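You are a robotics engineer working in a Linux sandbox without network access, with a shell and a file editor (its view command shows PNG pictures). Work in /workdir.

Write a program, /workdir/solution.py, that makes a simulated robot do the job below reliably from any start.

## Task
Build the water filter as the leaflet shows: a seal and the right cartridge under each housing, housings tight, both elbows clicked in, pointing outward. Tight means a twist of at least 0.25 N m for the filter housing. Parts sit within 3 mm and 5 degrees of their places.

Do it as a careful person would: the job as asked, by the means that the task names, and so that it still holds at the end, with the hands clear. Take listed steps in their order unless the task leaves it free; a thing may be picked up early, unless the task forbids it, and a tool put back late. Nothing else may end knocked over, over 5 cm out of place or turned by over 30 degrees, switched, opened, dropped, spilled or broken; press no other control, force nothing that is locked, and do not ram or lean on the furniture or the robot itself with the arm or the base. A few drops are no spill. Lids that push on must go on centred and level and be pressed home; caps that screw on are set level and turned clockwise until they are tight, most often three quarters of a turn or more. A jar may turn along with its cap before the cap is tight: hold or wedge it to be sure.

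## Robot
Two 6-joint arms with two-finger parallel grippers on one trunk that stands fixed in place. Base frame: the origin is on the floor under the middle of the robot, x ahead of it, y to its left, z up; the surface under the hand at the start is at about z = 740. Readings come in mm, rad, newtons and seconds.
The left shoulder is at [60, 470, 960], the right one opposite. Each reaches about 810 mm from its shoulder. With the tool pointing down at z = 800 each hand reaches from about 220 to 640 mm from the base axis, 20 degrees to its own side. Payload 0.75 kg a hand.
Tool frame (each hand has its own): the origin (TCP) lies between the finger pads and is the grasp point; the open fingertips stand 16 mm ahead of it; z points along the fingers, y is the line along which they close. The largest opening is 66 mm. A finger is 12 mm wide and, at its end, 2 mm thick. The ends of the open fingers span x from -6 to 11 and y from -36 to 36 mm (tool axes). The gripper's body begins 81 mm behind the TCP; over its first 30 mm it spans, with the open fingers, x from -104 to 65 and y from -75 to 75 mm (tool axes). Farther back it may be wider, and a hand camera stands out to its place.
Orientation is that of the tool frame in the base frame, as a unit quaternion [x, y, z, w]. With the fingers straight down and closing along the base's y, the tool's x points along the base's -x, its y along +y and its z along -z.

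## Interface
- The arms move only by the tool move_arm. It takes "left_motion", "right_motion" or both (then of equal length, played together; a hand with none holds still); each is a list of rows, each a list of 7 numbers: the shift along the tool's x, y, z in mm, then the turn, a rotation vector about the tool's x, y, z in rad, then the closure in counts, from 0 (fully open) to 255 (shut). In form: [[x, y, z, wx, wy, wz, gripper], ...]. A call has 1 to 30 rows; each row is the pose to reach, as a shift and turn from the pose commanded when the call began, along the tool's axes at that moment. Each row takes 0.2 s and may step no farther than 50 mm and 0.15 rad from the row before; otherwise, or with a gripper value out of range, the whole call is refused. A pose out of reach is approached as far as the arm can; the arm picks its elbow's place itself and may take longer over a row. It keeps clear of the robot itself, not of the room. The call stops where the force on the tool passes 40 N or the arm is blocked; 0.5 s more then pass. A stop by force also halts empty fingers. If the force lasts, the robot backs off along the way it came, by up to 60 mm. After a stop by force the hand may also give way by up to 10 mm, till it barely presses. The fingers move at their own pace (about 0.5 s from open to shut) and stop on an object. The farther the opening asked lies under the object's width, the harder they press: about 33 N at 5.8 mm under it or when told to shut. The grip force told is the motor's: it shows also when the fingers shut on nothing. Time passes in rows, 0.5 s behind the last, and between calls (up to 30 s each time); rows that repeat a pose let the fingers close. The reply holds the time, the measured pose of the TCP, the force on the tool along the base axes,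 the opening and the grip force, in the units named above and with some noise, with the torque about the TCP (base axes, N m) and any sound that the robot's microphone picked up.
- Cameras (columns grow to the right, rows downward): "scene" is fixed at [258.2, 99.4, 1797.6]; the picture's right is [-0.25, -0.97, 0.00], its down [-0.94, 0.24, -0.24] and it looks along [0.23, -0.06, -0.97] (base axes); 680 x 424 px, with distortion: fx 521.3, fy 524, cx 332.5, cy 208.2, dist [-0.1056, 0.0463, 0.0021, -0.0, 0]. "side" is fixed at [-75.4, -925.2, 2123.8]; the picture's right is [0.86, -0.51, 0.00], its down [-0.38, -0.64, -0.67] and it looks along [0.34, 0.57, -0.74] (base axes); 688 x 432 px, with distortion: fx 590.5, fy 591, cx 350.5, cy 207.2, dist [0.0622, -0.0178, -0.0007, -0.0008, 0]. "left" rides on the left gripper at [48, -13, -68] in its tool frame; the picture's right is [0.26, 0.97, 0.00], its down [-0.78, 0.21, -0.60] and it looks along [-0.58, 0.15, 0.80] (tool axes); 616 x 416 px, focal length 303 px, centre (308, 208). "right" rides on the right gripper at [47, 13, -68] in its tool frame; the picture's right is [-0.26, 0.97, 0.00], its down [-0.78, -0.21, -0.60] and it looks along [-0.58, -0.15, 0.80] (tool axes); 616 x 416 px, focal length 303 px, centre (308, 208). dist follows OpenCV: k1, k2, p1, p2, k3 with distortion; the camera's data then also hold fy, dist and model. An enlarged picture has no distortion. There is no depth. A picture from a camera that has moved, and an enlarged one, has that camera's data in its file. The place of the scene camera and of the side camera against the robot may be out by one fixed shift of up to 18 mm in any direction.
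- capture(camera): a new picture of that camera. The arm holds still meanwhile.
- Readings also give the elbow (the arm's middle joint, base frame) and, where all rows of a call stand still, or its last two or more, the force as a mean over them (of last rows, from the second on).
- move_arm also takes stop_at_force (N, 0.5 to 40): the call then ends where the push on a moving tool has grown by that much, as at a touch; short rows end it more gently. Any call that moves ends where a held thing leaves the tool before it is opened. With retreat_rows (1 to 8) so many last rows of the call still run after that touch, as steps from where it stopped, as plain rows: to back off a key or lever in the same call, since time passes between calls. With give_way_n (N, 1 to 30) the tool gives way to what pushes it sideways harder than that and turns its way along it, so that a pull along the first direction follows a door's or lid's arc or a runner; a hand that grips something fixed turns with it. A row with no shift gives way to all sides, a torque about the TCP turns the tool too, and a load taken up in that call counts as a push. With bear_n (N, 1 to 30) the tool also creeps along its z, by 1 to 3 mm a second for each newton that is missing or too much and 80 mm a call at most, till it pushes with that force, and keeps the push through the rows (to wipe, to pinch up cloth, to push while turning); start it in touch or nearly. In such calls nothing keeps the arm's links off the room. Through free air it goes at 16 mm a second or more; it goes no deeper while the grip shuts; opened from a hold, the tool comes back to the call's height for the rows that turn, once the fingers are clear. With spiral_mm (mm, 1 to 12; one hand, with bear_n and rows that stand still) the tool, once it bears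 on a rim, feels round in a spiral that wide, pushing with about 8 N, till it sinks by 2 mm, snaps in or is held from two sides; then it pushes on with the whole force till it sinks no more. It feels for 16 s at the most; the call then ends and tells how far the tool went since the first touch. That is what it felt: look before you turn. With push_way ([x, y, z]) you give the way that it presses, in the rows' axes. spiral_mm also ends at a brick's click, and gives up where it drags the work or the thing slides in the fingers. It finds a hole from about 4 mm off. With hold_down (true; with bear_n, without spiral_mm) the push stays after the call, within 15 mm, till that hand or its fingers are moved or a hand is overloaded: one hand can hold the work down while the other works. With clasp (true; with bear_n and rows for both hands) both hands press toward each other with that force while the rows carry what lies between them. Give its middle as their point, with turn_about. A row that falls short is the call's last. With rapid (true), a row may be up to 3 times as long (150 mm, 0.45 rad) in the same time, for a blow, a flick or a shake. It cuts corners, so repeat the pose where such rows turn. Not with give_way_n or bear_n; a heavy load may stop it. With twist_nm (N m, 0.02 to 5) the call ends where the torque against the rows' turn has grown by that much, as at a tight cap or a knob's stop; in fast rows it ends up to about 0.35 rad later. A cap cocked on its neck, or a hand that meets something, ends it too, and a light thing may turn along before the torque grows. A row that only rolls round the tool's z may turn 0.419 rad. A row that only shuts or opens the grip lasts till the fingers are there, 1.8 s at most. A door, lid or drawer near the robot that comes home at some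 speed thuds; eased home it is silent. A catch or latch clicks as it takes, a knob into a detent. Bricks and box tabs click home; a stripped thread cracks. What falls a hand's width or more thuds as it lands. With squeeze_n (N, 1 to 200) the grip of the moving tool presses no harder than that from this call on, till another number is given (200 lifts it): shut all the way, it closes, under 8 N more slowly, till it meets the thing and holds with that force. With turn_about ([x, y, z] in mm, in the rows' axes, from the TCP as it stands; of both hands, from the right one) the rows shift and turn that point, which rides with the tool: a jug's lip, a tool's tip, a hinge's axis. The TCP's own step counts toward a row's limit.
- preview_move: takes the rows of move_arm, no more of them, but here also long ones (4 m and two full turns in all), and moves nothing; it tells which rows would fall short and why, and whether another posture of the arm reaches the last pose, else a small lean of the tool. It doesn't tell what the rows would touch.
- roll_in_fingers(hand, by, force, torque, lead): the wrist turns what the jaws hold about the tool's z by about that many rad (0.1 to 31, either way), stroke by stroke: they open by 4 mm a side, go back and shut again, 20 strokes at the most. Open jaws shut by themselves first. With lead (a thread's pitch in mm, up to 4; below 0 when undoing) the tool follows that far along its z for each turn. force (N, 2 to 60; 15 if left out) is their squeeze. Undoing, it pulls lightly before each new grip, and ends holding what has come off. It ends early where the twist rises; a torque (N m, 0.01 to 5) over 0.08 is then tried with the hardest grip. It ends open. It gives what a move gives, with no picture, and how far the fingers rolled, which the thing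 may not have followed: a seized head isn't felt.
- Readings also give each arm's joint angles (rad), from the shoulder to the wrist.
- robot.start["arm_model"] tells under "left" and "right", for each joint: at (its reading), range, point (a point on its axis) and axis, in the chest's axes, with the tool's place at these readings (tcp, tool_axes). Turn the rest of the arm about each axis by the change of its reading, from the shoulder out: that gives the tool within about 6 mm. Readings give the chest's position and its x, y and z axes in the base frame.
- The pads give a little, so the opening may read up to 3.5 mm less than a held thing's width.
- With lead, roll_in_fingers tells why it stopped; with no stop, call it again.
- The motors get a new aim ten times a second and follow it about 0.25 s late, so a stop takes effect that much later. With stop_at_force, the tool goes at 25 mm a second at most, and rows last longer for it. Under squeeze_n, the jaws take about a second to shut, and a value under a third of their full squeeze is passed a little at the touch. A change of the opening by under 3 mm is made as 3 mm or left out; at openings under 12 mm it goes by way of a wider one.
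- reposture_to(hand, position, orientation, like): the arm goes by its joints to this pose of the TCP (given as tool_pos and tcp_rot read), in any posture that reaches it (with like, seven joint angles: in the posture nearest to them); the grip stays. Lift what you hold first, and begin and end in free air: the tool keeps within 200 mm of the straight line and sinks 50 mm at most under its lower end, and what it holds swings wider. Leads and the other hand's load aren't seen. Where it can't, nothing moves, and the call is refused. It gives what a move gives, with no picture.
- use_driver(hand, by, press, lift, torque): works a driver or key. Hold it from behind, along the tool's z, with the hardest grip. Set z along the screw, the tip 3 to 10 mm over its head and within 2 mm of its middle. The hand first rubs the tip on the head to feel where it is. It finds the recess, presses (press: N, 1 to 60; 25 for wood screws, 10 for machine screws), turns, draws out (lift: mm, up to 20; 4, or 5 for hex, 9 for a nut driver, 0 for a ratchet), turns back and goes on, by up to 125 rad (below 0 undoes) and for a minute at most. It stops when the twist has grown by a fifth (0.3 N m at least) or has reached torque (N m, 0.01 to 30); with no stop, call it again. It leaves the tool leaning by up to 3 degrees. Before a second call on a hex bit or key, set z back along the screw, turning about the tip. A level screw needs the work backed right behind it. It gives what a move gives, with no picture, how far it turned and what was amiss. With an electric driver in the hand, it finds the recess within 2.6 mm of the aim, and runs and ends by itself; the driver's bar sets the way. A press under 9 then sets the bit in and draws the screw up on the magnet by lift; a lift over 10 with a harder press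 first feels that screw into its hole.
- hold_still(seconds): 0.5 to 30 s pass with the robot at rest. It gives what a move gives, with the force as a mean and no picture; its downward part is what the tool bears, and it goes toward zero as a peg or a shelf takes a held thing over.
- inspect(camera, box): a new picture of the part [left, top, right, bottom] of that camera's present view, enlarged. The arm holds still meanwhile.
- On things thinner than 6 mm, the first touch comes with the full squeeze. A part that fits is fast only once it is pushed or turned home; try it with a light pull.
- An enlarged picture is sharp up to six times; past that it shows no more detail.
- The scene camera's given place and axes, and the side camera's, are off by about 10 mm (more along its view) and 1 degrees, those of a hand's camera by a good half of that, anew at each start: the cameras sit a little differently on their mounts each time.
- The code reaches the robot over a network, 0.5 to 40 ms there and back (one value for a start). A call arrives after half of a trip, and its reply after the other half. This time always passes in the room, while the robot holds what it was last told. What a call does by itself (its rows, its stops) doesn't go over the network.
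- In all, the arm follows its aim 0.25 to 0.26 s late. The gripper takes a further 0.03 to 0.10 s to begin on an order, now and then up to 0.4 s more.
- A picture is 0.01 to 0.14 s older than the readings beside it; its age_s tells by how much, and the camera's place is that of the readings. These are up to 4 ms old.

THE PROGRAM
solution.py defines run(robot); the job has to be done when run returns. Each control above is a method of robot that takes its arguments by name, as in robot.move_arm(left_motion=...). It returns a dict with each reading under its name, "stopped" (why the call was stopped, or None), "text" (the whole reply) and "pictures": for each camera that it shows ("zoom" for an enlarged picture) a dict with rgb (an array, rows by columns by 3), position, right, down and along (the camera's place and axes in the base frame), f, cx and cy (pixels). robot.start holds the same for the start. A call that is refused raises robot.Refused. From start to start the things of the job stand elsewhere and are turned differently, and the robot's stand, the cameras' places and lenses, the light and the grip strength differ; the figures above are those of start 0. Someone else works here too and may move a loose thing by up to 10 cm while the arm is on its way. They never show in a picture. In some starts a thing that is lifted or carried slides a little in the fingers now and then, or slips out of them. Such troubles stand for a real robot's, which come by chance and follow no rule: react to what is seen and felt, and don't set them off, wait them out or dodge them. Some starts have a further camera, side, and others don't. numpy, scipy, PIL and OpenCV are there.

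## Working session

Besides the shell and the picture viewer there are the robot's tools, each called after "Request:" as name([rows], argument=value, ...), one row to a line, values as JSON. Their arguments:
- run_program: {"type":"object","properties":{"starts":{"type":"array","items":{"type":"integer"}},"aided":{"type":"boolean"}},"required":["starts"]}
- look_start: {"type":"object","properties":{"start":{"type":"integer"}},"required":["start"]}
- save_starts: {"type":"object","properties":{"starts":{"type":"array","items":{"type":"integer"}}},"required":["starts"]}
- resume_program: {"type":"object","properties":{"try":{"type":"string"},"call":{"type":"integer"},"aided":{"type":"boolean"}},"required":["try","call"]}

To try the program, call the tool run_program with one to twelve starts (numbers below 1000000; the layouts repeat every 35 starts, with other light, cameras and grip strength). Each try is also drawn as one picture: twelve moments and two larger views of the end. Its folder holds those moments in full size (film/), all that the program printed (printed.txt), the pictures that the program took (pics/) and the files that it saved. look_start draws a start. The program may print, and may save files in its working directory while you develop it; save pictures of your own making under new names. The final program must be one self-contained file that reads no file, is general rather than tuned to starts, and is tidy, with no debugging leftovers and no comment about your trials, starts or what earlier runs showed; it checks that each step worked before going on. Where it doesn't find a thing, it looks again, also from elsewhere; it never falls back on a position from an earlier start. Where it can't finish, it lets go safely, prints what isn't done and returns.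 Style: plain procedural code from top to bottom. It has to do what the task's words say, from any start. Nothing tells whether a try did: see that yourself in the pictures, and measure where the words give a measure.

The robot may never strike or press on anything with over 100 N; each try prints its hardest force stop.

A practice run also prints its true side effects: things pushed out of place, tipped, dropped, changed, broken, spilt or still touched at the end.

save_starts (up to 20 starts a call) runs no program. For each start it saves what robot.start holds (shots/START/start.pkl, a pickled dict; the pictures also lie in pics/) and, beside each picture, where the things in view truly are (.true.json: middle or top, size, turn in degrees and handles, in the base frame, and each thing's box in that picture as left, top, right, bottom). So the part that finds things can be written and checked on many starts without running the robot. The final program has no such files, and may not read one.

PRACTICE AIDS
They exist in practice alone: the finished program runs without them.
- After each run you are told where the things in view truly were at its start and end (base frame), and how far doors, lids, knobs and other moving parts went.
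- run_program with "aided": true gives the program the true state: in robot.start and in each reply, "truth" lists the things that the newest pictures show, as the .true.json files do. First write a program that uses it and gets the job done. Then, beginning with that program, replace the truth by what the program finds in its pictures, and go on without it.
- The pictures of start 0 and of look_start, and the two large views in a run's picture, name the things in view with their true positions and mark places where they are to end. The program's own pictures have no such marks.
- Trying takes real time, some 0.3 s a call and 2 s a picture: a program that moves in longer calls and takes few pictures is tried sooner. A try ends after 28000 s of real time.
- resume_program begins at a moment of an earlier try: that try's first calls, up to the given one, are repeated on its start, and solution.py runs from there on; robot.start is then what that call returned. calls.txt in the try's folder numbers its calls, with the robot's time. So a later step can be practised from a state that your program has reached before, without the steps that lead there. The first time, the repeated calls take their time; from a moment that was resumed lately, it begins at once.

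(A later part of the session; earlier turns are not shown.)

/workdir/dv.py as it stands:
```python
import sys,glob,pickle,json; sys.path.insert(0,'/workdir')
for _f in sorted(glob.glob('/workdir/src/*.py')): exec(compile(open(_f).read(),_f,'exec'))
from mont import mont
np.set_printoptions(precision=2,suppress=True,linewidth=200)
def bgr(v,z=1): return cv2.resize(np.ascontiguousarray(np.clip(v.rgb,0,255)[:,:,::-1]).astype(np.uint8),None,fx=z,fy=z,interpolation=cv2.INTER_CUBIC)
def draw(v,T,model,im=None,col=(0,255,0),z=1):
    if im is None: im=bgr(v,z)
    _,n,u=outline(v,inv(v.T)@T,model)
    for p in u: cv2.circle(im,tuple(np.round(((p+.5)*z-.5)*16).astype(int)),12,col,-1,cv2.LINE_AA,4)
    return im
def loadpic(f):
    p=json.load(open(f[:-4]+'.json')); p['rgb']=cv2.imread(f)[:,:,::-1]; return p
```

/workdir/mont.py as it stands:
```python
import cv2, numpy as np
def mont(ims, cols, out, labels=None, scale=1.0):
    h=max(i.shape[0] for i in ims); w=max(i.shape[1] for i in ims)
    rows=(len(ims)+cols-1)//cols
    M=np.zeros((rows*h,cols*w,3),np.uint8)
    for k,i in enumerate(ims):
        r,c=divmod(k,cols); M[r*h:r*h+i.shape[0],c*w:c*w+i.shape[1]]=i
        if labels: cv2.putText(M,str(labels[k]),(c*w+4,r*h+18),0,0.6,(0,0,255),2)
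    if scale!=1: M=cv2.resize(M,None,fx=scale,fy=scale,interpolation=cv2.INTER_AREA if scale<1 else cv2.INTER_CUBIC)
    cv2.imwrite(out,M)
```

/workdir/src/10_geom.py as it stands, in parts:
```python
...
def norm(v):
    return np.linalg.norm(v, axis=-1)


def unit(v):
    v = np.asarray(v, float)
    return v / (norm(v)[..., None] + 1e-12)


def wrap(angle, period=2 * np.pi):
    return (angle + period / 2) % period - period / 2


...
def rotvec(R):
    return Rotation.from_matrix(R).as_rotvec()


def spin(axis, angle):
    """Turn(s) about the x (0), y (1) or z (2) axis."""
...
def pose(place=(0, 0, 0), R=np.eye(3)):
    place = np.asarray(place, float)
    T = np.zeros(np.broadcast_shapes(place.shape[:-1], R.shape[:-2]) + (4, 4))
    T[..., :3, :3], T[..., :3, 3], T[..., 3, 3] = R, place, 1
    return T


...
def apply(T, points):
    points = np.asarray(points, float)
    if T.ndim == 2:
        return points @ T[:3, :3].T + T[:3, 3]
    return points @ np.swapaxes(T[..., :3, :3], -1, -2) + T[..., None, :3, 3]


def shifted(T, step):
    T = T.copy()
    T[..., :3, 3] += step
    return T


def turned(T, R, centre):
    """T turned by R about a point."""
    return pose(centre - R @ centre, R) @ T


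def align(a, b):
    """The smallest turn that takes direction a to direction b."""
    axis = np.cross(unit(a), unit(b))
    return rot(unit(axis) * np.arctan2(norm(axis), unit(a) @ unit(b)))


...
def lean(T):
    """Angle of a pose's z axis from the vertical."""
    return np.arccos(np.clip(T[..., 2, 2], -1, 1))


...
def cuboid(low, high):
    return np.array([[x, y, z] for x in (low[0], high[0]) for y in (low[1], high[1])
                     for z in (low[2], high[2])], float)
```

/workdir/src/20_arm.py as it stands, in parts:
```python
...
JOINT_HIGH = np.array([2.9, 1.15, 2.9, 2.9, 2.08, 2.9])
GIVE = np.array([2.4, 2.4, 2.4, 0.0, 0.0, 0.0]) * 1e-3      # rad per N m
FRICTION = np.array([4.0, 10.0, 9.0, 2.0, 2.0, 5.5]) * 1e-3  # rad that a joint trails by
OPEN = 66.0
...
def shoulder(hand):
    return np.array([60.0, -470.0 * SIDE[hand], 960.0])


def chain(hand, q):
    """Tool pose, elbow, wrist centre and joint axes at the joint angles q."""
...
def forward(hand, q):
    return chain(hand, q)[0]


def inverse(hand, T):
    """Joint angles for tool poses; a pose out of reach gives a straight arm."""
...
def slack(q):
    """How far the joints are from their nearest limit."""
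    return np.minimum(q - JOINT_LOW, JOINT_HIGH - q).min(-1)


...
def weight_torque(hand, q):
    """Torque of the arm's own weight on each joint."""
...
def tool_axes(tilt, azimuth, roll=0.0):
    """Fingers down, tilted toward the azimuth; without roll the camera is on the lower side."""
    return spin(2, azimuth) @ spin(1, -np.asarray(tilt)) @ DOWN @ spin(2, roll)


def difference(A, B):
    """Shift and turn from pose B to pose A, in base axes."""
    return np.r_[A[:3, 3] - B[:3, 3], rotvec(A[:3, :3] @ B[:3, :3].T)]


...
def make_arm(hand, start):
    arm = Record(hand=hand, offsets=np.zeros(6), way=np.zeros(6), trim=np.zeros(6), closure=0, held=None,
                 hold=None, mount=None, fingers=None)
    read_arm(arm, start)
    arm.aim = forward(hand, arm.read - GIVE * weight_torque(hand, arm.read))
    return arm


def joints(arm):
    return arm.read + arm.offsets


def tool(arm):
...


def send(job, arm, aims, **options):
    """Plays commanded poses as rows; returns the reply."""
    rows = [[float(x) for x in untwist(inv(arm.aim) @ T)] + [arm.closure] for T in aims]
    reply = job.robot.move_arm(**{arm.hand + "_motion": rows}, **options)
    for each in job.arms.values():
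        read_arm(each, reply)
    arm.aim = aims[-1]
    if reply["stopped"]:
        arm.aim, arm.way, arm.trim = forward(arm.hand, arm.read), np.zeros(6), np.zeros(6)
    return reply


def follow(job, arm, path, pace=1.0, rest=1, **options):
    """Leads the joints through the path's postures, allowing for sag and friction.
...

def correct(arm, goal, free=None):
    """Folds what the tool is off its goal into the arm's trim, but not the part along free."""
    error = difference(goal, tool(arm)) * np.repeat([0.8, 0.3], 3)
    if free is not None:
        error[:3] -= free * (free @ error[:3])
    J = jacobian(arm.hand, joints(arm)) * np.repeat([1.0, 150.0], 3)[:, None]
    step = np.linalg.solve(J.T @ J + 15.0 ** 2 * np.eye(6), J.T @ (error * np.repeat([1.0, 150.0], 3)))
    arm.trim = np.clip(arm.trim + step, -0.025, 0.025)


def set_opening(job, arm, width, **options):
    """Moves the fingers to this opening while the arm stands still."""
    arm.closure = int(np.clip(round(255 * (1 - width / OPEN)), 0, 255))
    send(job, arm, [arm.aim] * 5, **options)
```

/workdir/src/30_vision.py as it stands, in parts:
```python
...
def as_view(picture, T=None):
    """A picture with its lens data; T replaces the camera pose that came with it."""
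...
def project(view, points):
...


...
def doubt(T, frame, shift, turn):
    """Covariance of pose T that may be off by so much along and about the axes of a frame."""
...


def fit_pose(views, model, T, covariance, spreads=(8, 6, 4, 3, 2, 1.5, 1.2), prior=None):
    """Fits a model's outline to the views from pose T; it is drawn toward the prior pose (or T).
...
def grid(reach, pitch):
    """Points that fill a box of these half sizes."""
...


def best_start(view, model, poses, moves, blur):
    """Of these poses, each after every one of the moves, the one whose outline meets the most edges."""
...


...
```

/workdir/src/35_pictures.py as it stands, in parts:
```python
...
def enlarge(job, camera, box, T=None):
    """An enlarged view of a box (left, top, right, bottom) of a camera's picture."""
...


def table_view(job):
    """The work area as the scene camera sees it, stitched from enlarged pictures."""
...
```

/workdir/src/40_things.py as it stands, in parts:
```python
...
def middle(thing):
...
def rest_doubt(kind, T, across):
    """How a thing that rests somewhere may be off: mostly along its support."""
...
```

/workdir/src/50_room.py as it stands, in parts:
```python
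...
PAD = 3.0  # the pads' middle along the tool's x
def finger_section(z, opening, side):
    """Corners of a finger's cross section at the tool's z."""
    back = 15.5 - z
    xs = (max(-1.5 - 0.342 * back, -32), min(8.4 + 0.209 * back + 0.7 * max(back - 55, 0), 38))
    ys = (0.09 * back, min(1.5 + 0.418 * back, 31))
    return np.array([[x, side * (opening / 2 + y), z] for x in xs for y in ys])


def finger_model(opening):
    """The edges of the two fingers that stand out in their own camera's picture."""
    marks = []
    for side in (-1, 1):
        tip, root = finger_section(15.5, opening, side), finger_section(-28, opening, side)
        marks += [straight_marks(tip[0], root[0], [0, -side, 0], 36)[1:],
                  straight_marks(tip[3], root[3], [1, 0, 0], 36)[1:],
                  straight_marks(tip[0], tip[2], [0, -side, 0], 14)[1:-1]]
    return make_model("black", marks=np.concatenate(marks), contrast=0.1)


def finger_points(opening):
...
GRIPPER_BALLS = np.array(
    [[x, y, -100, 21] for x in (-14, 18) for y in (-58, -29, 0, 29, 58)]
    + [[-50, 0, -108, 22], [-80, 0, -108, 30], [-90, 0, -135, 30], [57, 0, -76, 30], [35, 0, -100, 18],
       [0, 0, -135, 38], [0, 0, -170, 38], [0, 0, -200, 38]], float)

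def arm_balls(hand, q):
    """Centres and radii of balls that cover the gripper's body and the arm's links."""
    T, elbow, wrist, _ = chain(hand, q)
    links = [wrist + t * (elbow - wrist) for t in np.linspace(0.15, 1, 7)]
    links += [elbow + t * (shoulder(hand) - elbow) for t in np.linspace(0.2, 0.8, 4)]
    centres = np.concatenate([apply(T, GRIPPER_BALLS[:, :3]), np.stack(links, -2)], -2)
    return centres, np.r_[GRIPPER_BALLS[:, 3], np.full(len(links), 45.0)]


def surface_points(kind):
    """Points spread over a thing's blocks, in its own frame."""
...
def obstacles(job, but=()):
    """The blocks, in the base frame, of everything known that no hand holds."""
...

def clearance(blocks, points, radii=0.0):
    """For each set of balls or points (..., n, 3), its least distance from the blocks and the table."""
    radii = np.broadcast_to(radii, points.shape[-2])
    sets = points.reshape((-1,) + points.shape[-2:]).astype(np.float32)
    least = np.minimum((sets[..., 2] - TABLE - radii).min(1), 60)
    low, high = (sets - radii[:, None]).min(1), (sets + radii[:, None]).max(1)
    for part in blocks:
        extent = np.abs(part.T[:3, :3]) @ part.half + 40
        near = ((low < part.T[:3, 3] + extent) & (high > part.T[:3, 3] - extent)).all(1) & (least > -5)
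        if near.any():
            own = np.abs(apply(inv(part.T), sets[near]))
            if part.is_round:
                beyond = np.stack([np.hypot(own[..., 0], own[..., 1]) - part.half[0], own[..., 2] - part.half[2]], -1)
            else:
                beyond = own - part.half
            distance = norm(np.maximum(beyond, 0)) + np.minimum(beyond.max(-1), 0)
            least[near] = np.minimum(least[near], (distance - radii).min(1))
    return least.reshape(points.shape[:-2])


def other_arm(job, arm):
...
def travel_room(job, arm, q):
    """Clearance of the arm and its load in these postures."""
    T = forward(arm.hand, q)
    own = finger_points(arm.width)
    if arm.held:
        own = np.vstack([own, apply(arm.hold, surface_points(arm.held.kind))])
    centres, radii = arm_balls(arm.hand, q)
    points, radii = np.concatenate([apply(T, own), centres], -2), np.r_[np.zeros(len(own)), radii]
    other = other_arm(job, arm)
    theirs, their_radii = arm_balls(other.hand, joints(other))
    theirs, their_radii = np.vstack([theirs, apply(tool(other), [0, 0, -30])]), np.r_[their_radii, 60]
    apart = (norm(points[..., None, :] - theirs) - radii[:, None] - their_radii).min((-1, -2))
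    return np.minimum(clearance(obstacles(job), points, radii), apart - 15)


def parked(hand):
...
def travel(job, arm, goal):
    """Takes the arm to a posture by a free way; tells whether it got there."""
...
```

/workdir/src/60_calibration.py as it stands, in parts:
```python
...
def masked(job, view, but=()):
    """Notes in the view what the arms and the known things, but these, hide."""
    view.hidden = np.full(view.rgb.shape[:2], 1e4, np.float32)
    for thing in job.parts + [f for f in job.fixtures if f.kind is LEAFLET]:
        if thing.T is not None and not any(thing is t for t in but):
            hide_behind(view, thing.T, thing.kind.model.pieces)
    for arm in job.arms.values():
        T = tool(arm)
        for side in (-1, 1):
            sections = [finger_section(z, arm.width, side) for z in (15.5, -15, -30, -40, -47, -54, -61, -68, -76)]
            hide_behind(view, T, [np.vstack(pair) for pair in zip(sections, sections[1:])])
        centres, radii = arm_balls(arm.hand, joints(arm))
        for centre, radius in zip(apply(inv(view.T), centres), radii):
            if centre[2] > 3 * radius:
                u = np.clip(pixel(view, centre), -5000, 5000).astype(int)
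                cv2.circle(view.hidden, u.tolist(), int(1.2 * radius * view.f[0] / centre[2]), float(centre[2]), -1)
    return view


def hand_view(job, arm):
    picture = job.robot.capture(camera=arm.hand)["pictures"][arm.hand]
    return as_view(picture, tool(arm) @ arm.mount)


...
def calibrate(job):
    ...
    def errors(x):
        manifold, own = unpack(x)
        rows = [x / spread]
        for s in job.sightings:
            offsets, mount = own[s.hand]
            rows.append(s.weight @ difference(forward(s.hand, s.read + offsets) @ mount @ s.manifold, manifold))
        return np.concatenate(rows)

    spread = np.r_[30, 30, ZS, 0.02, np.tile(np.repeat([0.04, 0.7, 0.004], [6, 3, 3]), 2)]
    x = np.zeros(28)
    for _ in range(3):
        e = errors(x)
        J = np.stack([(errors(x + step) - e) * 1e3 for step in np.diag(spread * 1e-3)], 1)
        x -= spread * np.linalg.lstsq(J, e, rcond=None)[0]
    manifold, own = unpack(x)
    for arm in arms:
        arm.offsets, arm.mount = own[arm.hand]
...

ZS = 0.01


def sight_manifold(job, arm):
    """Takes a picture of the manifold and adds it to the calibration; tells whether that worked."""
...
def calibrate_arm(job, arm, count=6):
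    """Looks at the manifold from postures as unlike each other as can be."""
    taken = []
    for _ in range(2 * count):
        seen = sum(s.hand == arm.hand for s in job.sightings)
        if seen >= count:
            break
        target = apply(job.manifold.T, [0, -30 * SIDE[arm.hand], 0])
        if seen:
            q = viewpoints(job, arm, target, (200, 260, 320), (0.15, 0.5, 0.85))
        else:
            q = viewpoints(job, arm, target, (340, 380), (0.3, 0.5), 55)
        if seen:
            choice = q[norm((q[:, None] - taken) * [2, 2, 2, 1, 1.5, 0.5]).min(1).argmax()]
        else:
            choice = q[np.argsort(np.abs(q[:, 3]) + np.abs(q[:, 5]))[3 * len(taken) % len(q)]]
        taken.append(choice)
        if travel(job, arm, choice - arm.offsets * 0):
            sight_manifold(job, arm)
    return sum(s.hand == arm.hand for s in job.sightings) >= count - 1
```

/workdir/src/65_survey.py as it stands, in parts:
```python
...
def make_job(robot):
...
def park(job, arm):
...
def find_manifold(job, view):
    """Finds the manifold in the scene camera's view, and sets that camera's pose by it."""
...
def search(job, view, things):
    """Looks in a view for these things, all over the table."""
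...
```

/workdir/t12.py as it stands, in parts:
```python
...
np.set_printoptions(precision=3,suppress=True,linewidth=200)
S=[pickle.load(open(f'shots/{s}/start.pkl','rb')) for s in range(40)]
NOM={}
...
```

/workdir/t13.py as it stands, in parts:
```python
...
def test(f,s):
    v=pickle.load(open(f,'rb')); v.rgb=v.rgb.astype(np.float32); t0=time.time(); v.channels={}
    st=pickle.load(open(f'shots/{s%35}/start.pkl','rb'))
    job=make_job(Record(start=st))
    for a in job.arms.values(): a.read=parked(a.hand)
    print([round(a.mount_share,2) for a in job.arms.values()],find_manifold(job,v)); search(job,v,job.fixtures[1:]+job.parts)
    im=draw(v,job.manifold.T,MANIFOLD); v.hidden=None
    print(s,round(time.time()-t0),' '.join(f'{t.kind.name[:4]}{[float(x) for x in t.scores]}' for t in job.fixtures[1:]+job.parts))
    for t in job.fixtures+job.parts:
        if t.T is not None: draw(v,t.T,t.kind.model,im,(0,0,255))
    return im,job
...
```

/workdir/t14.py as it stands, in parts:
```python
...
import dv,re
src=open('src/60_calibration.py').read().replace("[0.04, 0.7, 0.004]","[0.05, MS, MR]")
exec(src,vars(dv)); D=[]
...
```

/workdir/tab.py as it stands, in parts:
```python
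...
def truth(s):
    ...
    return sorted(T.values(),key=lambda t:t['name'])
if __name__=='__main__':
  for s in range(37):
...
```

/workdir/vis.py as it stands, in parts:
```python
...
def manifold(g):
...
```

```bash
cd /workdir && python - <<'E'
s=open('src/50_room.py').read()
s=s.replace("back = 15.5 - z","back = 16 - z").replace("max(-1.5 - 0.342 * back, -32), min(8.4 + 0.209 * back","max(-1.85 - 0.346 * back, -32), min(8.03 + 0.205 * back").replace("15.5","16").replace("finger_section(-28,","finger_section(-27,")
s=s.replace("[57, 0, -76, 30], [35, 0, -100, 18],","[35, 0, -100, 18],")
s=s.replace('''def arm_balls(hand, q):
    """Centres and radii of balls that cover the gripper's body and the arm's links."""
    T, elbow, wrist, _ = chain(hand, q)
    links = [wrist + t * (elbow - wrist) for t in np.linspace(0.15, 1, 7)]
    links += [elbow + t * (shoulder(hand) - elbow) for t in np.linspace(0.2, 0.8, 4)]
    centres = np.concatenate([apply(T, GRIPPER_BALLS[:, :3]), np.stack(links, -2)], -2)
    return centres, np.r_[GRIPPER_BALLS[:, 3], np.full(len(links), 45.0)]
''','''def arm_balls(arm, q):
    """Centres and radii of balls that cover the gripper's body, its camera and the arm's links."""
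    T, elbow, wrist, _ = chain(arm.hand, q)
    balls = np.vstack([GRIPPER_BALLS] + [np.r_[apply(M, [0, 0, -11]), 20] for M in (arm.mount, arm.nominal_mount)])
    links = [wrist + t * (elbow - wrist) for t in np.linspace(0.15, 1, 7)]
    links += [elbow + t * (shoulder(arm.hand) - elbow) for t in np.linspace(0.2, 0.8, 4)]
    centres = np.concatenate([apply(T, balls[:, :3]), np.stack(links, -2)], -2)
    return centres, np.r_[balls[:, 3], np.full(len(links), 45.0)]
''')
s=s.replace("arm_balls(arm.hand, q)","arm_balls(arm, q)").replace("arm_balls(other.hand, joints(other))","arm_balls(other, joints(other))")
open('src/50_room.py','w').write(s)
s=open('src/60_calibration.py').read()
s=s.replace("15.5","16").replace("arm_balls(arm.hand, joints(arm))","arm_balls(arm, joints(arm))").replace("\n\nZS = 0.01\n","").replace("30, 30, ZS, 0.02","30, 30, 0.01, 0.02").replace("[0.04, 0.7, 0.004]","[0.045, 0.5, 0.003]").replace("choice - arm.offsets * 0","choice")
open('src/60_calibration.py','w').write(s)
s=open('src/20_arm.py').read()
s=s.replace("GIVE = np.array([2.4, 2.4, 2.4, 0.0, 0.0, 0.0]) * 1e-3      # rad per N m","GIVE = np.array([5.0, 2.6, 2.6, 17.0, 11.0, 30.0]) * 1e-3    # rad per N m")
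s=s.replace("[4.0, 10.0, 9.0, 2.0, 2.0, 5.5]","[3.6, 8.5, 6.5, 1.5, 1.2, 4.5]")
s=s.replace("    arm.aim = forward(hand, arm.read - GIVE * weight_torque(hand, arm.read))\n","    arm.aim = forward(hand, arm.read - GIVE * weight_torque(hand, arm.read))\n")
s=s.replace('''def set_opening(''','''def settle(job, arm, goal, tolerance=0.7, tries=5):
    """Brings the tool to a pose nearby, in free air; tells whether it got there."""
    for _ in range(tries):
        if follow(job, arm, [inverse(arm.hand, goal)], pace=0.4):
            return False
        error = difference(goal, tool(arm))
        if norm(error[:3]) < tolerance and norm(error[3:]) < 0.012:
            return True
        correct(arm, goal)
    return norm(error[:3]) < 3


def glide(job, arm, start, goal, step, stall=4.0):
    """Goes the straight line from start to goal, step by step, and keeps the tool on it.

    It ends early where the tool stays behind by stall mm more than it did: it has met something.
    Returns by how much the tool is short of the goal.
    """
    change = difference(goal, start)
    way, count = unit(change[:3]), int(np.ceil(norm(change[:3]) / step))
    behind = 0.0
    for t in np.arange(1, count + 1) / count:
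        T = pose(start[:3, 3] + t * change[:3], rot(t * change[3:]) @ start[:3, :3])
        stopped = follow(job, arm, [inverse(arm.hand, T)], pace=0.3)
        behind = 0.7 * behind + way @ difference(T, tool(arm))[:3]
        if stopped or behind > stall:
            break
        correct(arm, T)
    return way @ difference(goal, tool(arm))[:3]


def set_opening(''')
s=s.replace('''def correct(arm, goal, free=None):
    """Folds what the tool is off its goal into the arm's trim, but not the part along free."""
    error = difference(goal, tool(arm)) * np.repeat([0.8, 0.3], 3)
    if free is not None:
        error[:3] -= free * (free @ error[:3])
''','''def correct(arm, goal):
    """Folds what the tool is off its goal into the arm's trim."""
    error = difference(goal, tool(arm)) * np.repeat([0.8, 0.4], 3)
''')
open('src/20_arm.py','w').write(s)
E
cat > src/70_grasps.py <<'E'


# ---------------------------------------------------------------- grasps and plans

BACK = 55.0      # from how far the fingers come in along their own axis
REGRASP = 6.0    # what it costs to put a thing down on the way
ROLLS = (0.0, np.pi)


def make_grasp(point, R, contact, width, cost):
    """The tool, with axes R, has its contact point on this point of the thing."""
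    return Record(T=pose(np.array(point, float) - R @ contact, R), width=width, cost=cost)


def body_grasps(width, heights):
    """Grasps across a round body; heights maps each height of the grasp to its cost."""
    return [make_grasp([0, 0, z], tool_axes(tilt, 0, roll), [PAD, 0, 3], width, cost + 0.5 * (roll > 0))
            for z, cost in heights.items() for tilt in np.radians(np.arange(0, 141, 10)) for roll in ROLLS
            if z + 55 * (tilt > 1) > 80]


def seal_grasps():
    """Grasps across a seal, with the lowest corner of the fingertips a little under its middle."""
    grasps = []
    for depth, cost in ((3.5, 0.0), (1.6, 2.0)):
        for tilt in np.radians(np.arange(0, 51, 10)):
            for roll in ROLLS:
                R = tool_axes(tilt, 0, roll)
                corner = [PAD + 5 * np.cos(roll) * min(tilt / 0.6, 1), 0, 16]
                lift = 5 * np.sin(tilt) * (1 - min(tilt / 0.6, 1))
                ahead = -0.3 * depth * np.sin(2 * tilt) * (tilt < 0.7)
                grasps.append(make_grasp([ahead, 0, 2 - depth + lift], R, corner, 56.6,
                                         cost + 0.5 * (roll > 0) + 4 * tilt ** 2 / depth))
    return grasps


def elbow_grasps():
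    """Grasps that close along the branch, from either side of the elbow."""
    return [make_grasp([8, 0, 18.1], tool_axes(tilt, side, roll), [PAD, 0, 11.5], 34, 0.5 * (roll > 0))
            for side in (np.pi / 2, -np.pi / 2) for tilt in np.radians(np.arange(30, 131, 10)) for roll in ROLLS]


def grasps_of(kind):
    if kind is SEAL:
        return seal_grasps()
    if kind is HOUSING:
        return body_grasps(55.2, {100: 0.0, 75: 1.0, 40: 1.5})
    return elbow_grasps() if kind in ELBOWS else body_grasps(41, {82: 0.0, 55: 1.5})


def opening_for(width):
    return min(OPEN, width + 16)


def stance_costs(job, arm, blocks, T, width, rise):
    """How awkward each tool pose is for taking or leaving a thing; infinite where it won't do.

    From each pose the tool has to get out both ways: back along its axis, and up by rise.
    """
    shape, T = T.shape[:-2], T.reshape(-1, 4, 4)
    cost = np.full(len(T), np.inf)
    chosen = np.flatnonzero((T[:, 2, 2] < -0.25) & (np.abs(T[:, 2, 1]) < 0.6))
    ways = np.stack([T[chosen], T[chosen] @ pose([0, 0, -BACK]), shifted(T[chosen], rise * UP)], 1)
    q = inverse(arm.hand, ways)
    good = (slack(q).min(1) > 0) & (np.ptp(q, axis=1).max(1) < 1.0)
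    chosen, ways, q = chosen[good], ways[good], q[good]
    if len(chosen):
        fingers = finger_points(opening_for(width))
        tips = clearance(blocks, apply(ways[:, 0], fingers[fingers[:, 2] > -5]))
        centres, radii = arm_balls(arm, q)
        rest = np.minimum(clearance(blocks, centres, radii), clearance(blocks, apply(ways, fingers[fingers[:, 2] < -5])))
        rest = rest.min(1)
        cost[chosen] = np.where((tips > 0) & (rest > 2), (
            2 * np.maximum(1 - tips / 5, 0) + 5 * np.maximum(1 - rest / 16, 0) ** 2
            + 4 * np.maximum(1 - slack(q).min(1) / 0.25, 0) ** 2 + 10 * T[chosen, 2, 1] ** 2
            + 1.5 * (1 + T[chosen, 2, 2]) + 0.15 * q[:, 0, 3] ** 2 + 0.03 * q[:, 0, 5] ** 2), np.inf)
    return cost.reshape(shape)


def spins(count):
    return pose(R=spin(2, wrap(fan(count))))


def grasp_costs(job, thing, T, turns, rise, turn_cost=0.0):
    """For each hand and grasp, the cost of holding the thing at pose T, turned about its axis as suits best."""
    grasps, blocks = grasps_of(thing.kind), obstacles(job, [thing])
    poses = T @ turns @ np.array([g.T for g in grasps])[:, None]
    return np.array([(stance_costs(job, arm, blocks, poses, grasps[0].width, rise) + turn_cost).min(1)
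                     for arm in job.arms.values()])


def stopovers(job, thing):
    """Poses on free parts of the table in which a thing may be put down on its way."""
    spots = grid((60, 300, 0), 30) + np.r_[job.manifold.T[0, 3] - 175, 0, TABLE]
    blocks = obstacles(job, [thing])
    room = np.min([[np.min(norm(apply(part.T, cuboid(-part.half, part.half) * [1, t, 1])[:, :2] - spot[:2]))
                    for spot in spots] for part in blocks for t in (0, 0.5, 1)], 0)
    chosen = []
    for spot in spots[np.argsort(0.12 * np.abs(spots[:, 1]) - np.minimum(room, 130))]:
        if len(chosen) < 4 and all(norm(spot - other) > 100 for other in chosen):
            chosen.append(spot)
    rests = thing.kind.rests
    rests = rests[::2] if thing.kind in ELBOWS else rests[:1] + rests[1::len(rests) // 12 or 1]
    poses = [shifted(rest, spot * [1, 1, 0]) for spot in chosen for rest in rests]
    points = surface_points(thing.kind)
    return [T for T in poses if clearance(blocks, apply(T, points), table=False) > 20]


def plan(job, thing, goal):
    """The first leg of the cheapest way to bring a thing to its goal, or None.

    A leg names the arm, the grasp and where the thing goes: the goal, or a stopover on the table.
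    """
    grasps = grasps_of(thing.kind)
    own = np.array([g.cost for g in grasps])
    free = spins(1 if thing.kind in ELBOWS else 36)
    first = own + grasp_costs(job, thing, thing.T, free, 35)
    last = grasp_costs(job, thing, shifted(goal.T, goal.drop * UP), spins(36), goal.rise, goal.turn_cost(36))
    total, places = first + last, []
    if total.min() > REGRASP + 2:
        places = stopovers(job, thing)
    if places:
        middles = np.array([grasp_costs(job, thing, shifted(T, 0.5 * UP), free[::2], 35) for T in places])
        onward = REGRASP + (middles + own + last).min((1, 2))
        onward = np.minimum(onward, REGRASP + (middles + own + (middles + onward[:, None, None]).min(0)).min((1, 2)))
        via = middles + onward[:, None, None]
        total = first + np.minimum(last, via.min(0))
    if not np.isfinite(total.min()):
        return None
    h, g = np.unravel_index(total.argmin(), total.shape)
    leg = Record(arm=list(job.arms.values())[h], grasp=grasps[g], goal=goal, cost=total.min())
    if places and via[:, h, g].min() < last[h, g]:
        leg.goal = make_goal(places[via[:, h, g].argmin()], 35, 0.5, fixed=thing.kind in ELBOWS, final=False)
    return leg


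def make_goal(T, rise, drop=0.0, fixed=False, aimed=False, final=True):
    """Where a thing is to go: it comes down from rise above, and is let go at drop above."""
    def turn_cost(count):
        turn = np.abs(wrap(fan(count)))
        return np.where(turn < 0.01, 0, np.inf if fixed else aimed * (2 + turn))
    return Record(T=T, rise=rise, drop=drop, turn_cost=turn_cost, final=final)


def best_stance(job, arm, thing, T, G, width, rise, turn_cost):
    """The best tool pose for the grasp G of a thing at pose T, turned about its axis; or None."""
    poses = T @ spins(len(turn_cost)) @ G
    cost = stance_costs(job, arm, obstacles(job, [thing]), poses, width, rise) + turn_cost
    cost += 0.3 * np.abs(inverse(arm.hand, poses) - joints(arm)).max(1)
    return poses[cost.argmin()] if np.isfinite(cost.min()) else None
E
python - <<'E'
s=open('/workdir/src/50_room.py').read()
s=s.replace("def clearance(blocks, points, radii=0.0):","def clearance(blocks, points, radii=0.0, table=True):")
s=s.replace("least = np.minimum((sets[..., 2] - TABLE - radii).min(1), 60)","least = np.minimum((sets[..., 2] - TABLE - radii).min(1) if table else np.full(len(sets), 60.0), 60)")
open('/workdir/src/50_room.py','w').write(s)
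E
cat > sim.py <<'E'
"""offline: jobs built from the truth, to test the planner"""
from dv import *
from tab import truth
import time
MAN=[(478,2),(483,0),(482,100),(472,-15),(485,-12),(470,0),(486,5),(478,-42),(470,0),(475,102),(490,5),(472,2),(465,48),(474,3),(500,-32),(470,108),(483,6),(483,7),(485,50),(480,72),(472,15),(471,-15),(487,-12),(537,50),(483,52),(468,-97),(472,-42),(472,-10),(522,57),(487,88),(463,107),(476,-11),(528,-47),(470,-16),(531,-6)]
def fake(s,side=1):
    st=pickle.load(open(f'shots/{s}/start.pkl','rb')); job=make_job(Record(start=st))
    for a in job.arms.values(): a.read=parked(a.hand)
    job.manifold.T=pose([*MAN[s],780]); job.fixtures[1].T=pose([MAN[s][0]+190,MAN[s][1]+20,740])
    for t in truth(s):
        n=t['name'].replace('filter ','').replace(' ring','').replace('parts ','')
        for p in job.parts+job.fixtures[2:]:
            if p.kind.name==n and p.T is None:
                c=np.array(t['centre']); y=np.radians(t['yaw'])
                if n=='board': p.T=pose([*c[:2],740],spin(2,y))
                elif t['tilt']==0: p.T=pose([*c[:2],t['foot_top_z'][0]],spin(2,y))
                elif n=='housing': R=spin(2,y)@spin(1,np.pi/2); p.T=pose(c-R@[0,0,71],R)
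                else: R=spin(2,y)@spin(0,side*np.pi/2); p.T=pose(c-R@[8,0,6],R)
                break
    return job
def simulate(job,thing,goal):
    out=''
    for k in range(4):
        t0=time.time(); leg=plan(job,thing,goal)
        if leg is None: return out+'NONE'
        tilt=np.degrees(np.arccos(-leg.grasp.T[2,2])); out+=f"{leg.arm.hand[0]}{tilt:.0f}"+(f"({leg.cost:.0f})" if k==0 else '')
        thing.T=leg.goal.T
        if leg.goal is goal: return out
        out+='>'
if __name__=='__main__':
  for s in map(int,sys.argv[1:]):
    job=fake(s); M=job.manifold.T; t0=time.time(); o=[]
    P=lambda k:[p for p in job.parts if p.kind is k and p.T is not None]
    for t,y in zip(P(SEAL),(85,0,-85)): o.append('S:'+simulate(job,t,make_goal(M@pose([0,y,0]),42,2.5)))
    for k,y in list(zip(CARTRIDGES,(85,0,-85)))[::-1]: o.append('C:'+simulate(job,P(k)[0],make_goal(M@pose([0,y,12]),32)))
    for t,y in zip(P(HOUSING),(-85,0,85)): o.append('H:'+simulate(job,t,make_goal(M@pose([0,y,6]),120)))
    for k,y in zip(ELBOWS,(1,-1)): o.append('E:'+simulate(job,P(k)[0],make_goal(M@pose([0,y*148,3],spin(2,y*np.pi/2)),30,aimed=True)))
    print(s,' '.join(o),round(time.time()-t0),flush=True)
E
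python sim.py 0 1 2 4 7 9 13 25 28 32
```

```text
0 S:r40(6) S:r20(2) S:r30(2) C:l40(1) C:l20(0) C:l10(0) H:l60(6) H:l30(0) H:l60(1) E:r90(10)>l70 E:NONE 2
1 S:r40(5) S:r20(2) S:r10(2) C:l40(1) C:l20(0) C:l10(0) H:l50(4) H:l70(3) H:l20(0) E:r90(10)>l70 E:NONE 2
2 S:r10(14)>l0 S:r40(6) S:r30(2) C:l20(0) C:l10(0) C:l0(0) H:l110(14)>l50 H:l10(0) H:l110(10)>l50 E:r90(10)>l60 E:r90(12)>r50 5
4 S:r40(4) S:r20(2) S:r10(2) C:l40(2) C:l30(1) C:l10(0) H:l100(11)>r50 H:l70(2) H:l120(8)>l50 E:r90(10)>l70 E:NONE 4
7 S:r30(3) S:r10(2) S:r0(2) C:l50(2) C:l40(1) C:l10(0) H:l90(11)>r50 H:l40(1) H:l60(2) E:NONE E:r50(5) 3
9 S:r10(14)>l0 S:r40(5) S:r30(2) C:l20(0) C:l0(0) C:l0(0) H:l110(8)>l50 H:l60(2) H:l0(0) E:NONE E:NONE 4
13 S:r40(5) S:r20(2) S:r10(2) C:l40(1) C:l20(0) C:l10(0) H:l50(5) H:l50(2) H:l70(3) E:r90(12)>l70 E:r60(6) 2
25 S:r20(2) S:r0(2) S:r0(2) C:l20(6)>r0 C:r10(0) C:l20(0) H:r120(12)>r50 H:l50(4) H:l30(0) E:r50(9) E:r90(12)>r50 4
28 S:r10(14)>l10 S:r40(5) S:r30(2) C:l40(1) C:l20(0) C:l10(0) H:l120(12)>r50 H:l30(0) H:l60(2) E:r90(10)>l60 E:r50(9) 4
32 S:r40(5) S:r20(2) S:r10(2) C:l70(6) C:l40(1) C:l20(0) H:l120(10)>r60 H:l60(3) H:l70(2) E:r90(10)>l70 E:r60(6) 2
```

```bash
cd /workdir && python - <<'E'
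s=open('src/70_grasps.py').read()
a=s.index('def elbow_grasps'); b=s.index('def grasps_of')
s=s[:a]+'''def elbow_grasps():
    """Grasps from either side of an elbow that close along its branch, or else along its stem."""
    grasps = []
    for side in (np.pi / 2, -np.pi / 2):
        for tilt in np.radians(np.arange(30, 151, 10)):
            for roll in ROLLS:
                R = tool_axes(tilt, side, roll)
                grasps += [make_grasp([8, 0, 18.1], R, [PAD, 0, 11.5], 34, 0.5 * (roll > 0)),
                           make_grasp([0, 0, 6.15], spin(1, np.pi / 2) @ R, [PAD, 0, 12], 43.7, 1.5 + 0.5 * (roll > 0))]
    return grasps


'''+s[b:]
s=s.replace('''    return np.array([(stance_costs(job, arm, blocks, poses, grasps[0].width, rise) + turn_cost).min(1)
''','''    widths = np.array([[g.width] for g in grasps])
    return np.array([(stance_costs(job, arm, blocks, poses, widths, rise) + turn_cost).min(1)
''')
s=s.replace('''    shape, T = T.shape[:-2], T.reshape(-1, 4, 4)
''','''    shape, T = T.shape[:-2], T.reshape(-1, 4, 4)
    openings = np.broadcast_to(opening_for(width), shape).ravel()
''')
s=s.replace('''        fingers = finger_points(opening_for(width))
        tips = clearance(blocks, apply(ways[:, 0], fingers[fingers[:, 2] > -5]))
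        centres, radii = arm_balls(arm, q)
        rest = np.minimum(clearance(blocks, centres, radii), clearance(blocks, apply(ways, fingers[fingers[:, 2] < -5])))
        rest = rest.min(1)
''','''        fingers = finger_points(OPEN)
        at_tip = fingers[:, 2] > -5
        fingers = fingers + (openings[chosen, None, None] - OPEN) / 2 * np.sign(fingers) * [0, 1, 0]
        tips = clearance(blocks, apply(ways[:, 0], fingers[:, at_tip]))
        rest = np.minimum(clearance(blocks, *arm_balls(arm, q)),
                          clearance(blocks, apply(ways, fingers[:, None, ~at_tip]))).min(1)
''')
s=s.replace("return min(OPEN, width + 16)","return np.minimum(OPEN, width + 14)")
s=s.replace("grasp=grasps[g], goal=goal","grasp=grasps[g], goal=goal")
s=s.replace("return Record(T=pose(np.array(point, float) - R @ contact, R), width=width, cost=cost)","return Record(T=pose(np.array(point, float) - R @ contact, R), contact=contact, width=width, cost=cost)")
open('src/70_grasps.py','w').write(s)
E
cat > src/80_handling.py <<'E'


# ---------------------------------------------------------------- picking up and putting down

def fit_near(view, kind, poses, moves, prior, covariance):
    """Fit of a thing in a close view, begun from the best of the poses after the best of the moves."""
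    pixels_per_mm = view.f[0] / norm(apply(inv(view.T) @ prior, kind.middle))
    start = best_start(view, kind.model, poses, moves, round(max(0.8, 0.7 * pixels_per_mm), 1))
    spreads = max(1.1, 0.45 * pixels_per_mm) * np.array([4, 3, 2, 1.5, 1.2, 1, 1])
    return fit_pose([view], kind.model, start, covariance, spreads, prior)


def look_at(job, arm, thing):
    """Measures with the hand's camera where a thing rests; tells whether it is where it was thought."""
    view = masked(job, hand_view(job, arm), [thing])
    turns = (0,) if lean(thing.T) < 0.5 else (-0.2, -0.1, 0, 0.1, 0.2)
    poses = [turned(thing.T, spin(2, a), middle(thing)) for a in turns]
    if thing.kind is HOUSING:
        poses = [T @ pose(R=spin(2, a)) for T in poses for a in fan(3, np.pi / 3)]
    fit = fit_near(view, thing.kind, poses, pose(grid((14, 14, 0), 2)), thing.T, rest_doubt(thing.kind, thing.T, 10))
    if fit.share < 0.55 or fit.count < 30:
        return False
    thing.T = fit.T
    return True


def look_at_load(job, arm, grasp):
    """Measures how the held thing sits in the fingers; tells whether it is still there."""
    thing, T = arm.held, tool(arm)
    view = masked(job, hand_view(job, arm), [thing])
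    pinch = T @ pose(grasp.contact)
    prior = T @ arm.hold
    poses = [turned(prior, rot(a * T[:3, 1]), pinch[:3, 3]) for a in (0, -0.08, 0.08, -0.2, 0.2, -0.4, 0.4)]
    covariance = doubt(prior, pinch, [4, 0.7, 4], [0.03, 0.15, 0.04])
    covariance += doubt(prior, prior, 0, [0, 0, 0.3 * (thing.kind is HOUSING)])
    fit = fit_near(view, thing.kind, poses, pose(grid((8, 0, 8), 2) @ T[:3, :3].T), prior, covariance)
    if fit.share < 0.5 or fit.count < 25:
        return False
    thing.T, arm.hold = fit.T, inv(T) @ fit.T
    return True


def close_on(job, arm, thing, grasp):
    """Shuts the fingers on a thing; tells whether they stopped at its width."""
    if thing.kind is SEAL:
        set_opening(job, arm, SEALW, squeeze_n=200)
    else:
        set_opening(job, arm, 0, squeeze_n=200)
    return grasp.width - 6 < arm.width < grasp.width + 4


SEALW = 54


def pick(job, thing, leg):
    """Takes a thing up with the leg's grasp. Returns "held", or "moved", "lost" or "missed"."""
    arm, grasp = leg.arm, leg.grasp
    turn_cost = np.zeros(1 if thing.kind in ELBOWS else 72)
    stance = best_stance(job, arm, thing, thing.T, grasp.T, grasp.width, 35, turn_cost)
    park(job, other_arm(job, arm))
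    if arm.width < OPEN - 2:
        set_opening(job, arm, OPEN)
    if stance is None or not travel(job, arm, inverse(arm.hand, stance @ pose([0, 0, -BACK]))):
        return "missed"
    if not look_at(job, arm, thing):
        return "lost"
    before, stance = stance, best_stance(job, arm, thing, thing.T, grasp.T, grasp.width, 35, turn_cost)
    if stance is None or norm(difference(stance, before) * np.repeat([1, 60], 3)) > 20:
        return "moved"
    arm.closure = closure_for(opening_for(grasp.width))
    start = stance @ pose([0, 0, -0.6 * BACK])
    settle(job, arm, start, 1.2, 3)
    if glide(job, arm, start, stance, 8) < 3 and close_on(job, arm, thing, grasp):
        hold = inv(tool(arm)) @ thing.T
        hold[1, 3] -= apply(hold @ grasp.T, grasp.contact)[1]
        arm.held, arm.hold = thing, hold
        follow(job, arm, [inverse(arm.hand, shifted(stance, z * UP)) for z in (10, 35)], pace=0.3)
        return "held"
    set_opening(job, arm, opening_for(grasp.width))
    back_off(job, arm)
    return "missed"


def back_off(job, arm):
    T = tool(arm)
    follow(job, arm, [inverse(arm.hand, T @ pose([0, 0, -d])) for d in (0.3 * BACK, BACK)], pace=0.4)


def bring_over(job, arm, grasp, goal):
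    """Carries the held thing to above its goal. Returns the pose it is to have there, or None."""
    thing, place = arm.held, shifted(goal.T, goal.drop * UP)
    if not look_at_load(job, arm, grasp):
        return None
    stance = best_stance(job, arm, thing, place, inv(arm.hold), grasp.width, goal.rise, goal.turn_cost(72))
    if stance is None or not travel(job, arm, inverse(arm.hand, shifted(stance, goal.rise * UP))):
        return None
    place = stance @ arm.hold
    if not look_at_load(job, arm, grasp):
        return None
    place = place @ pose(R=spin(2, -rotvec((inv(place) @ stance @ arm.hold)[:3, :3])[2] * (thing.kind in ELBOWS) * 0))
    return turned(shifted(stance @ arm.hold, place[:3, 3] - (stance @ arm.hold)[:3, 3]),
                  align((stance @ arm.hold)[:3, 2], place[:3, 2]), place[:3, 3])


def lower(job, arm, place, rise):
    """Lowers the held thing from rise above a pose to that pose; returns by how much it stays short."""
    stance = place @ inv(arm.hold)
    start = shifted(stance, rise * UP)
    settle(job, arm, start)
    return glide(job, arm, start, stance, 6)


def let_go(job, arm, grasp):
    thing = arm.held
    thing.T = tool(arm) @ arm.hold
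    set_opening(job, arm, opening_for(grasp.width))
    arm.held = None
    back_off(job, arm)
    set_opening(job, arm, OPEN)
E
python - <<'E'
s=open('/workdir/src/20_arm.py').read()
s=s.replace('''def set_opening(''','''def closure_for(width):
    return int(np.clip(round(255 * (1 - width / OPEN)), 0, 255))


def set_opening(''').replace("arm.closure = int(np.clip(round(255 * (1 - width / OPEN)), 0, 255))\n    send(job, arm, [arm.aim] * 5","arm.closure = closure_for(width)\n    send(job, arm, [arm.aim] * 3")
open('/workdir/src/20_arm.py','w').write(s)
E
cat > hooks.py <<'E'
"""dev instrumentation: logs calls, draws fits; save/restore job state for resume_program"""
from dv import *
import dv,time,os
N=dict(calls=0,pic=0); LIMIT=[1500]; TRUTH=[None]
def L(*a):
    with open('log.txt','a') as f: print(*a,file=f)
def tilt(T): return np.degrees(lean(T))
class Proxy:
    def __init__(s,r): s.r=r; s.start=r.start; s.Refused=r.Refused; s.t=0
    def __getattr__(s,n):
        f=getattr(s.r,n)
        def g(**k):
            N['calls']+=1; assert N['calls']<LIMIT[0]
            r=f(**k); s.t=r.get('time_s',s.t); s.last=r
            if r.get('truth'): TRUTH[0]=r['truth']
            if n=='move_arm':
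                extra=[l for l in r['text'].split('\n') if not l.startswith(('left_','right_','chest','time_s')) and l.strip()]
                if extra or r['stopped']: L('   #',N['calls'],r['stopped'],extra)
            return r
        return g
def near_truth(kind,T):
    if not TRUTH[0]: return ''
    c={'seal':[0,0,2],'housing':[0,0,71]}.get(kind.name,[8,0,6.15] if 'elbow' in kind.name else [0,0,51]); p=apply(T,c)
    tt=[t for t in TRUTH[0] if kind.name in t['name']]
    if not tt: return ''
    t=min(tt,key=lambda t:norm(np.array(t['centre'])-p)); return f"| est {p} true-est {np.array(t['centre'])-p} tilt {t['tilt']} yaw {t['yaw']}"
def wrapf(name,after):
    f=getattr(dv,name)
    def g(*a,**k):
        r=f(*a,**k); after(r,*a,**k); return r
    setattr(dv,name,g)
def _fit(r,view,kind,poses,moves,prior,cov):
    N['pic']+=1; im=draw(view,prior,kind.model,col=(0,0,255)); im=draw(view,r.T,kind.model,im)
    cv2.putText(im,f"{N['pic']} c{N['calls']} {kind.name} {r.share:.2f} {r.count}",(4,16),0,.55,(0,255,255),2); cv2.imwrite(f"fit{N['pic']:03d}.jpg",im)
    pickle.dump((Record(**{**vars(view),'rgb':view.rgb.astype(np.uint8),'channels':{},'hidden':None if view.hidden is None else view.hidden.astype(np.float16)}),kind.name,poses,moves,prior,cov,r),open(f"fit{N['pic']:03d}.pkl",'wb'))
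    d=difference(r.T,prior); L(f"  fit{N['pic']} c{N['calls']} {kind.name} share {r.share:.2f} n {r.count} moved",apply(r.T,kind.middle)-apply(prior,kind.middle),np.degrees(d[3:]).round(1),'lean %.1f'%tilt(r.T),near_truth(kind,r.T))
VERB=[False]
def install():
    wrapf('fit_near',_fit)
    wrapf('settle',lambda r,job,arm,goal,*a,**k:L(f"  settle c{N['calls']}",r,difference(goal,tool(arm))*[1,1,1,57,57,57]))
    wrapf('glide',lambda r,job,arm,s,goal,*a,**k:L(f"  glide c{N['calls']} short %.1f"%r,difference(goal,tool(arm))*[1,1,1,57,57,57],'trim',(arm.trim*1e3).round(0)))
    wrapf('correct',lambda r,arm,goal:VERB[0] and L("      err",difference(goal,tool(arm))*[1,1,1,57,57,57],arm.way))
    wrapf('set_opening',lambda r,job,arm,w,**k:L(f"  opening c{N['calls']} {w:.1f} ->",arm.width,job.robot.last[arm.hand+'_grasp_force']))
    wrapf('travel',lambda r,job,arm,g:r or L('  TRAVEL FAILED',arm.hand,g))
    wrapf('plan',lambda r,job,t,g:L(f"plan c{N['calls']} t{job.robot.t:.0f}",t.kind.name,middle(t),'lean %.0f'%tilt(t.T),r and f"{r.arm.hand} tilt {np.degrees(np.arccos(-r.grasp.T[2,2])):.0f} w {r.grasp.width} roll {r.grasp.T[2,0]>0} cost {r.cost:.1f} to {r.goal.T[:3,3]} final {r.goal.final}"))
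    wrapf('pick',lambda r,*a:L(f" pick c{N['calls']}",r))
KINDS={k.name:k for k in PARTS+[BASE,BOARD,LEAFLET]}
def save(job,tag):
    r,job.robot,job.last=job.robot,None,None
    for t in job.parts+job.fixtures: t.kind=t.kind.name
    pickle.dump((job,r.start),open(f'state_{tag}.pkl','wb')); job.robot=r
    for t in job.parts+job.fixtures: t.kind=KINDS[t.kind]
    L(f"== state {tag} at call {N['calls']}")
def restore(robot,f):
    job,start=pickle.load(open(f,'rb')); job.robot=robot; robot.start=start
    for t in job.parts+job.fixtures: t.kind=KINDS[t.kind]
    return job
def prepare(robot):
    job=make_job(robot)
    for arm in job.arms.values(): follow(job,arm,[joints(arm)-[0,.25,0,0,0,0],parked(arm.hand)])
    v=table_view(job); pickle.dump(Record(**{**vars(v),'rgb':v.rgb.astype(np.uint8)}),open('tv.pkl','wb'))
    assert find_manifold(job,v); search(job,v,job.fixtures[1:]+job.parts)
    for arm in job.arms.values():
        assert calibrate_arm(job,arm); park(job,arm)
    L('man',job.manifold.T[:3,3]); return job
def snap(job,point,mm,name,cam='scene'):
    v=as_view(job.robot.start['pictures'][cam],job.scene if cam=='scene' else None); u=project(v,np.array(point,float)); w=mm*v.f[0]/norm(v.T[:3,3]-point)
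    z=enlarge(job,cam,np.r_[u-[w,.62*w],u+[w,.62*w]],v.T); cv2.imwrite(name+'.jpg',bgr(z)); return z
E
cat > solution.py <<'E'
import sys; sys.path.insert(0,'/workdir')
import hooks,dv
hooks.install()
from hooks import *
from dv import *
def move(job,thing,goal):
    for k in range(4):
        leg=plan(job,thing,goal)
        if pick(job,thing,leg)!='held': continue
        place=bring_over(job,leg.arm,leg.grasp,leg.goal)
        assert place is not None
        lower(job,leg.arm,place,leg.goal.rise); let_go(job,leg.arm,leg.grasp); thing.T=shifted(place,-leg.goal.drop*UP)
        look_at(job,leg.arm,thing)
        if leg.goal.final: return
def run(robot):
    LIMIT[0]=400; robot=Proxy(robot); job=prepare(robot); save(job,'cal'); M=job.manifold.T; VERB[0]=True
    seals=[p for p in job.parts if p.kind is SEAL]
    for t,y,w in zip(seals,(85,0,-85),(54,55,52)):
        dv.SEALW=w; move(job,t,make_goal(M@pose([0,y,0]),42,2.5)); VERB[0]=False
    save(job,'seals')
    for k,y in list(zip(CARTRIDGES,(85,0,-85)))[::-1]:
        move(job,[p for p in job.parts if p.kind is k][0],make_goal(M@pose([0,y,12]),32))
    save(job,'cart')
E
python sim.py 0 1 4 7 9
```

```text
0 S:r40(6) S:r20(2) S:r30(2) C:l40(1) C:l20(0) C:l10(0) H:l60(6) H:l30(0) H:l60(1) E:r90(10)>l70 E:r90(14)>r50 3
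1 S:r40(5) S:r20(2) S:r10(2) C:l40(1) C:l20(0) C:l10(0) H:l50(4) H:l70(3) H:l20(0) E:r90(10)>l70 E:r140(21)>r50 3
4 S:r40(4) S:r20(2) S:r10(2) C:l40(2) C:l30(1) C:l10(0) H:l100(11)>r50 H:l70(2) H:l120(8)>l50 E:r90(9)>l70 E:r90(13)>r50 5
7 S:r30(3) S:r10(2) S:r0(2) C:l50(2) C:l40(1) C:l10(0) H:l90(11)>r50 H:l40(1) H:l60(2) E:r90(11)>l70 E:r50(5) 3
9 S:r10(14)>l0 S:r40(5) S:r30(2) C:l20(0) C:l0(0) C:l0(0) H:l110(8)>l50 H:l60(2) H:l0(0) E:r90(14)>l60 E:NONE 5
```

Request:
run_program(starts=[0], aided=true)

```text
start 0: the program crashed; ended at 123 s after 50 calls; force stops 0; side effects: none; picture: runs/012_start0/film.png
truly, at the start (base frame, mm): seal ring middle [608.0, -218.0, 760.0], turned -101.0 degrees; sediment cartridge middle [345.0, 411.0, 791.0], turned 98.0 degrees; seal ring middle [590.0, -307.0, 760.0], turned -101.0 degrees; carbon cartridge middle [299.0, 122.0, 791.0], turned 134.0 degrees; seal ring middle [661.0, -274.0, 760.0], turned -101.0 degrees; softener cartridge middle [462.0, 309.0, 791.0], turned 166.0 degrees; filter housing middle [585.0, 73.0, 769.0], turned 110.0 degrees; filter housing middle [566.0, 261.0, 811.0], turned -72.0 degrees; filter housing middle [584.0, 397.0, 769.0], turned -106.0 degrees; red elbow middle [475.0, -287.0, 749.0], turned -68.0 degrees; blue elbow middle [454.0, -206.0, 750.0], turned 124.0 degrees; parts board middle [625.0, -300.0, 750.0], turned -101.0 degrees; leaflet middle [754.0, 63.0, 873.0], turned -88.0 degrees
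truly, at the end (base frame, mm): seal ring middle [613.0, -218.0, 760.0], turned -106.0 degrees; sediment cartridge middle [345.0, 411.0, 791.0], turned 98.0 degrees; seal ring middle [590.0, -307.0, 760.0], turned -101.0 degrees; carbon cartridge middle [299.0, 122.0, 791.0], turned 134.0 degrees; seal ring middle [661.0, -274.0, 760.0], turned -101.0 degrees; softener cartridge middle [462.0, 309.0, 791.0], turned 166.0 degrees; filter housing middle [585.0, 73.0, 769.0], turned 110.0 degrees; filter housing middle [566.0, 261.0, 811.0], turned -72.0 degrees; filter housing middle [584.0, 397.0, 769.0], turned -106.0 degrees; red elbow middle [475.0, -287.0, 749.0], turned -68.0 degrees; blue elbow middle [454.0, -206.0, 750.0], turned 124.0 degrees; parts board middle [625.0, -300.0, 750.0], turned -101.0 degrees; leaflet middle [754.0, 63.0, 873.0], turned -88.0 degrees
Traceback (most recent call last):
  File "solution.py", line 19, in run
    dv.SEALW=w; move(job,t,make_goal(M@pose([0,y,0]),42,2.5)); VERB[0]=False
                ~~~~^^^^^^^^^^^^^^^^^^^^^^^^^^^^^^^^^^^^^^^^^
  File "solution.py", line 11, in move
    assert place is not None
           ^^^^^^^^^^^^^^^^^
AssertionError
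```

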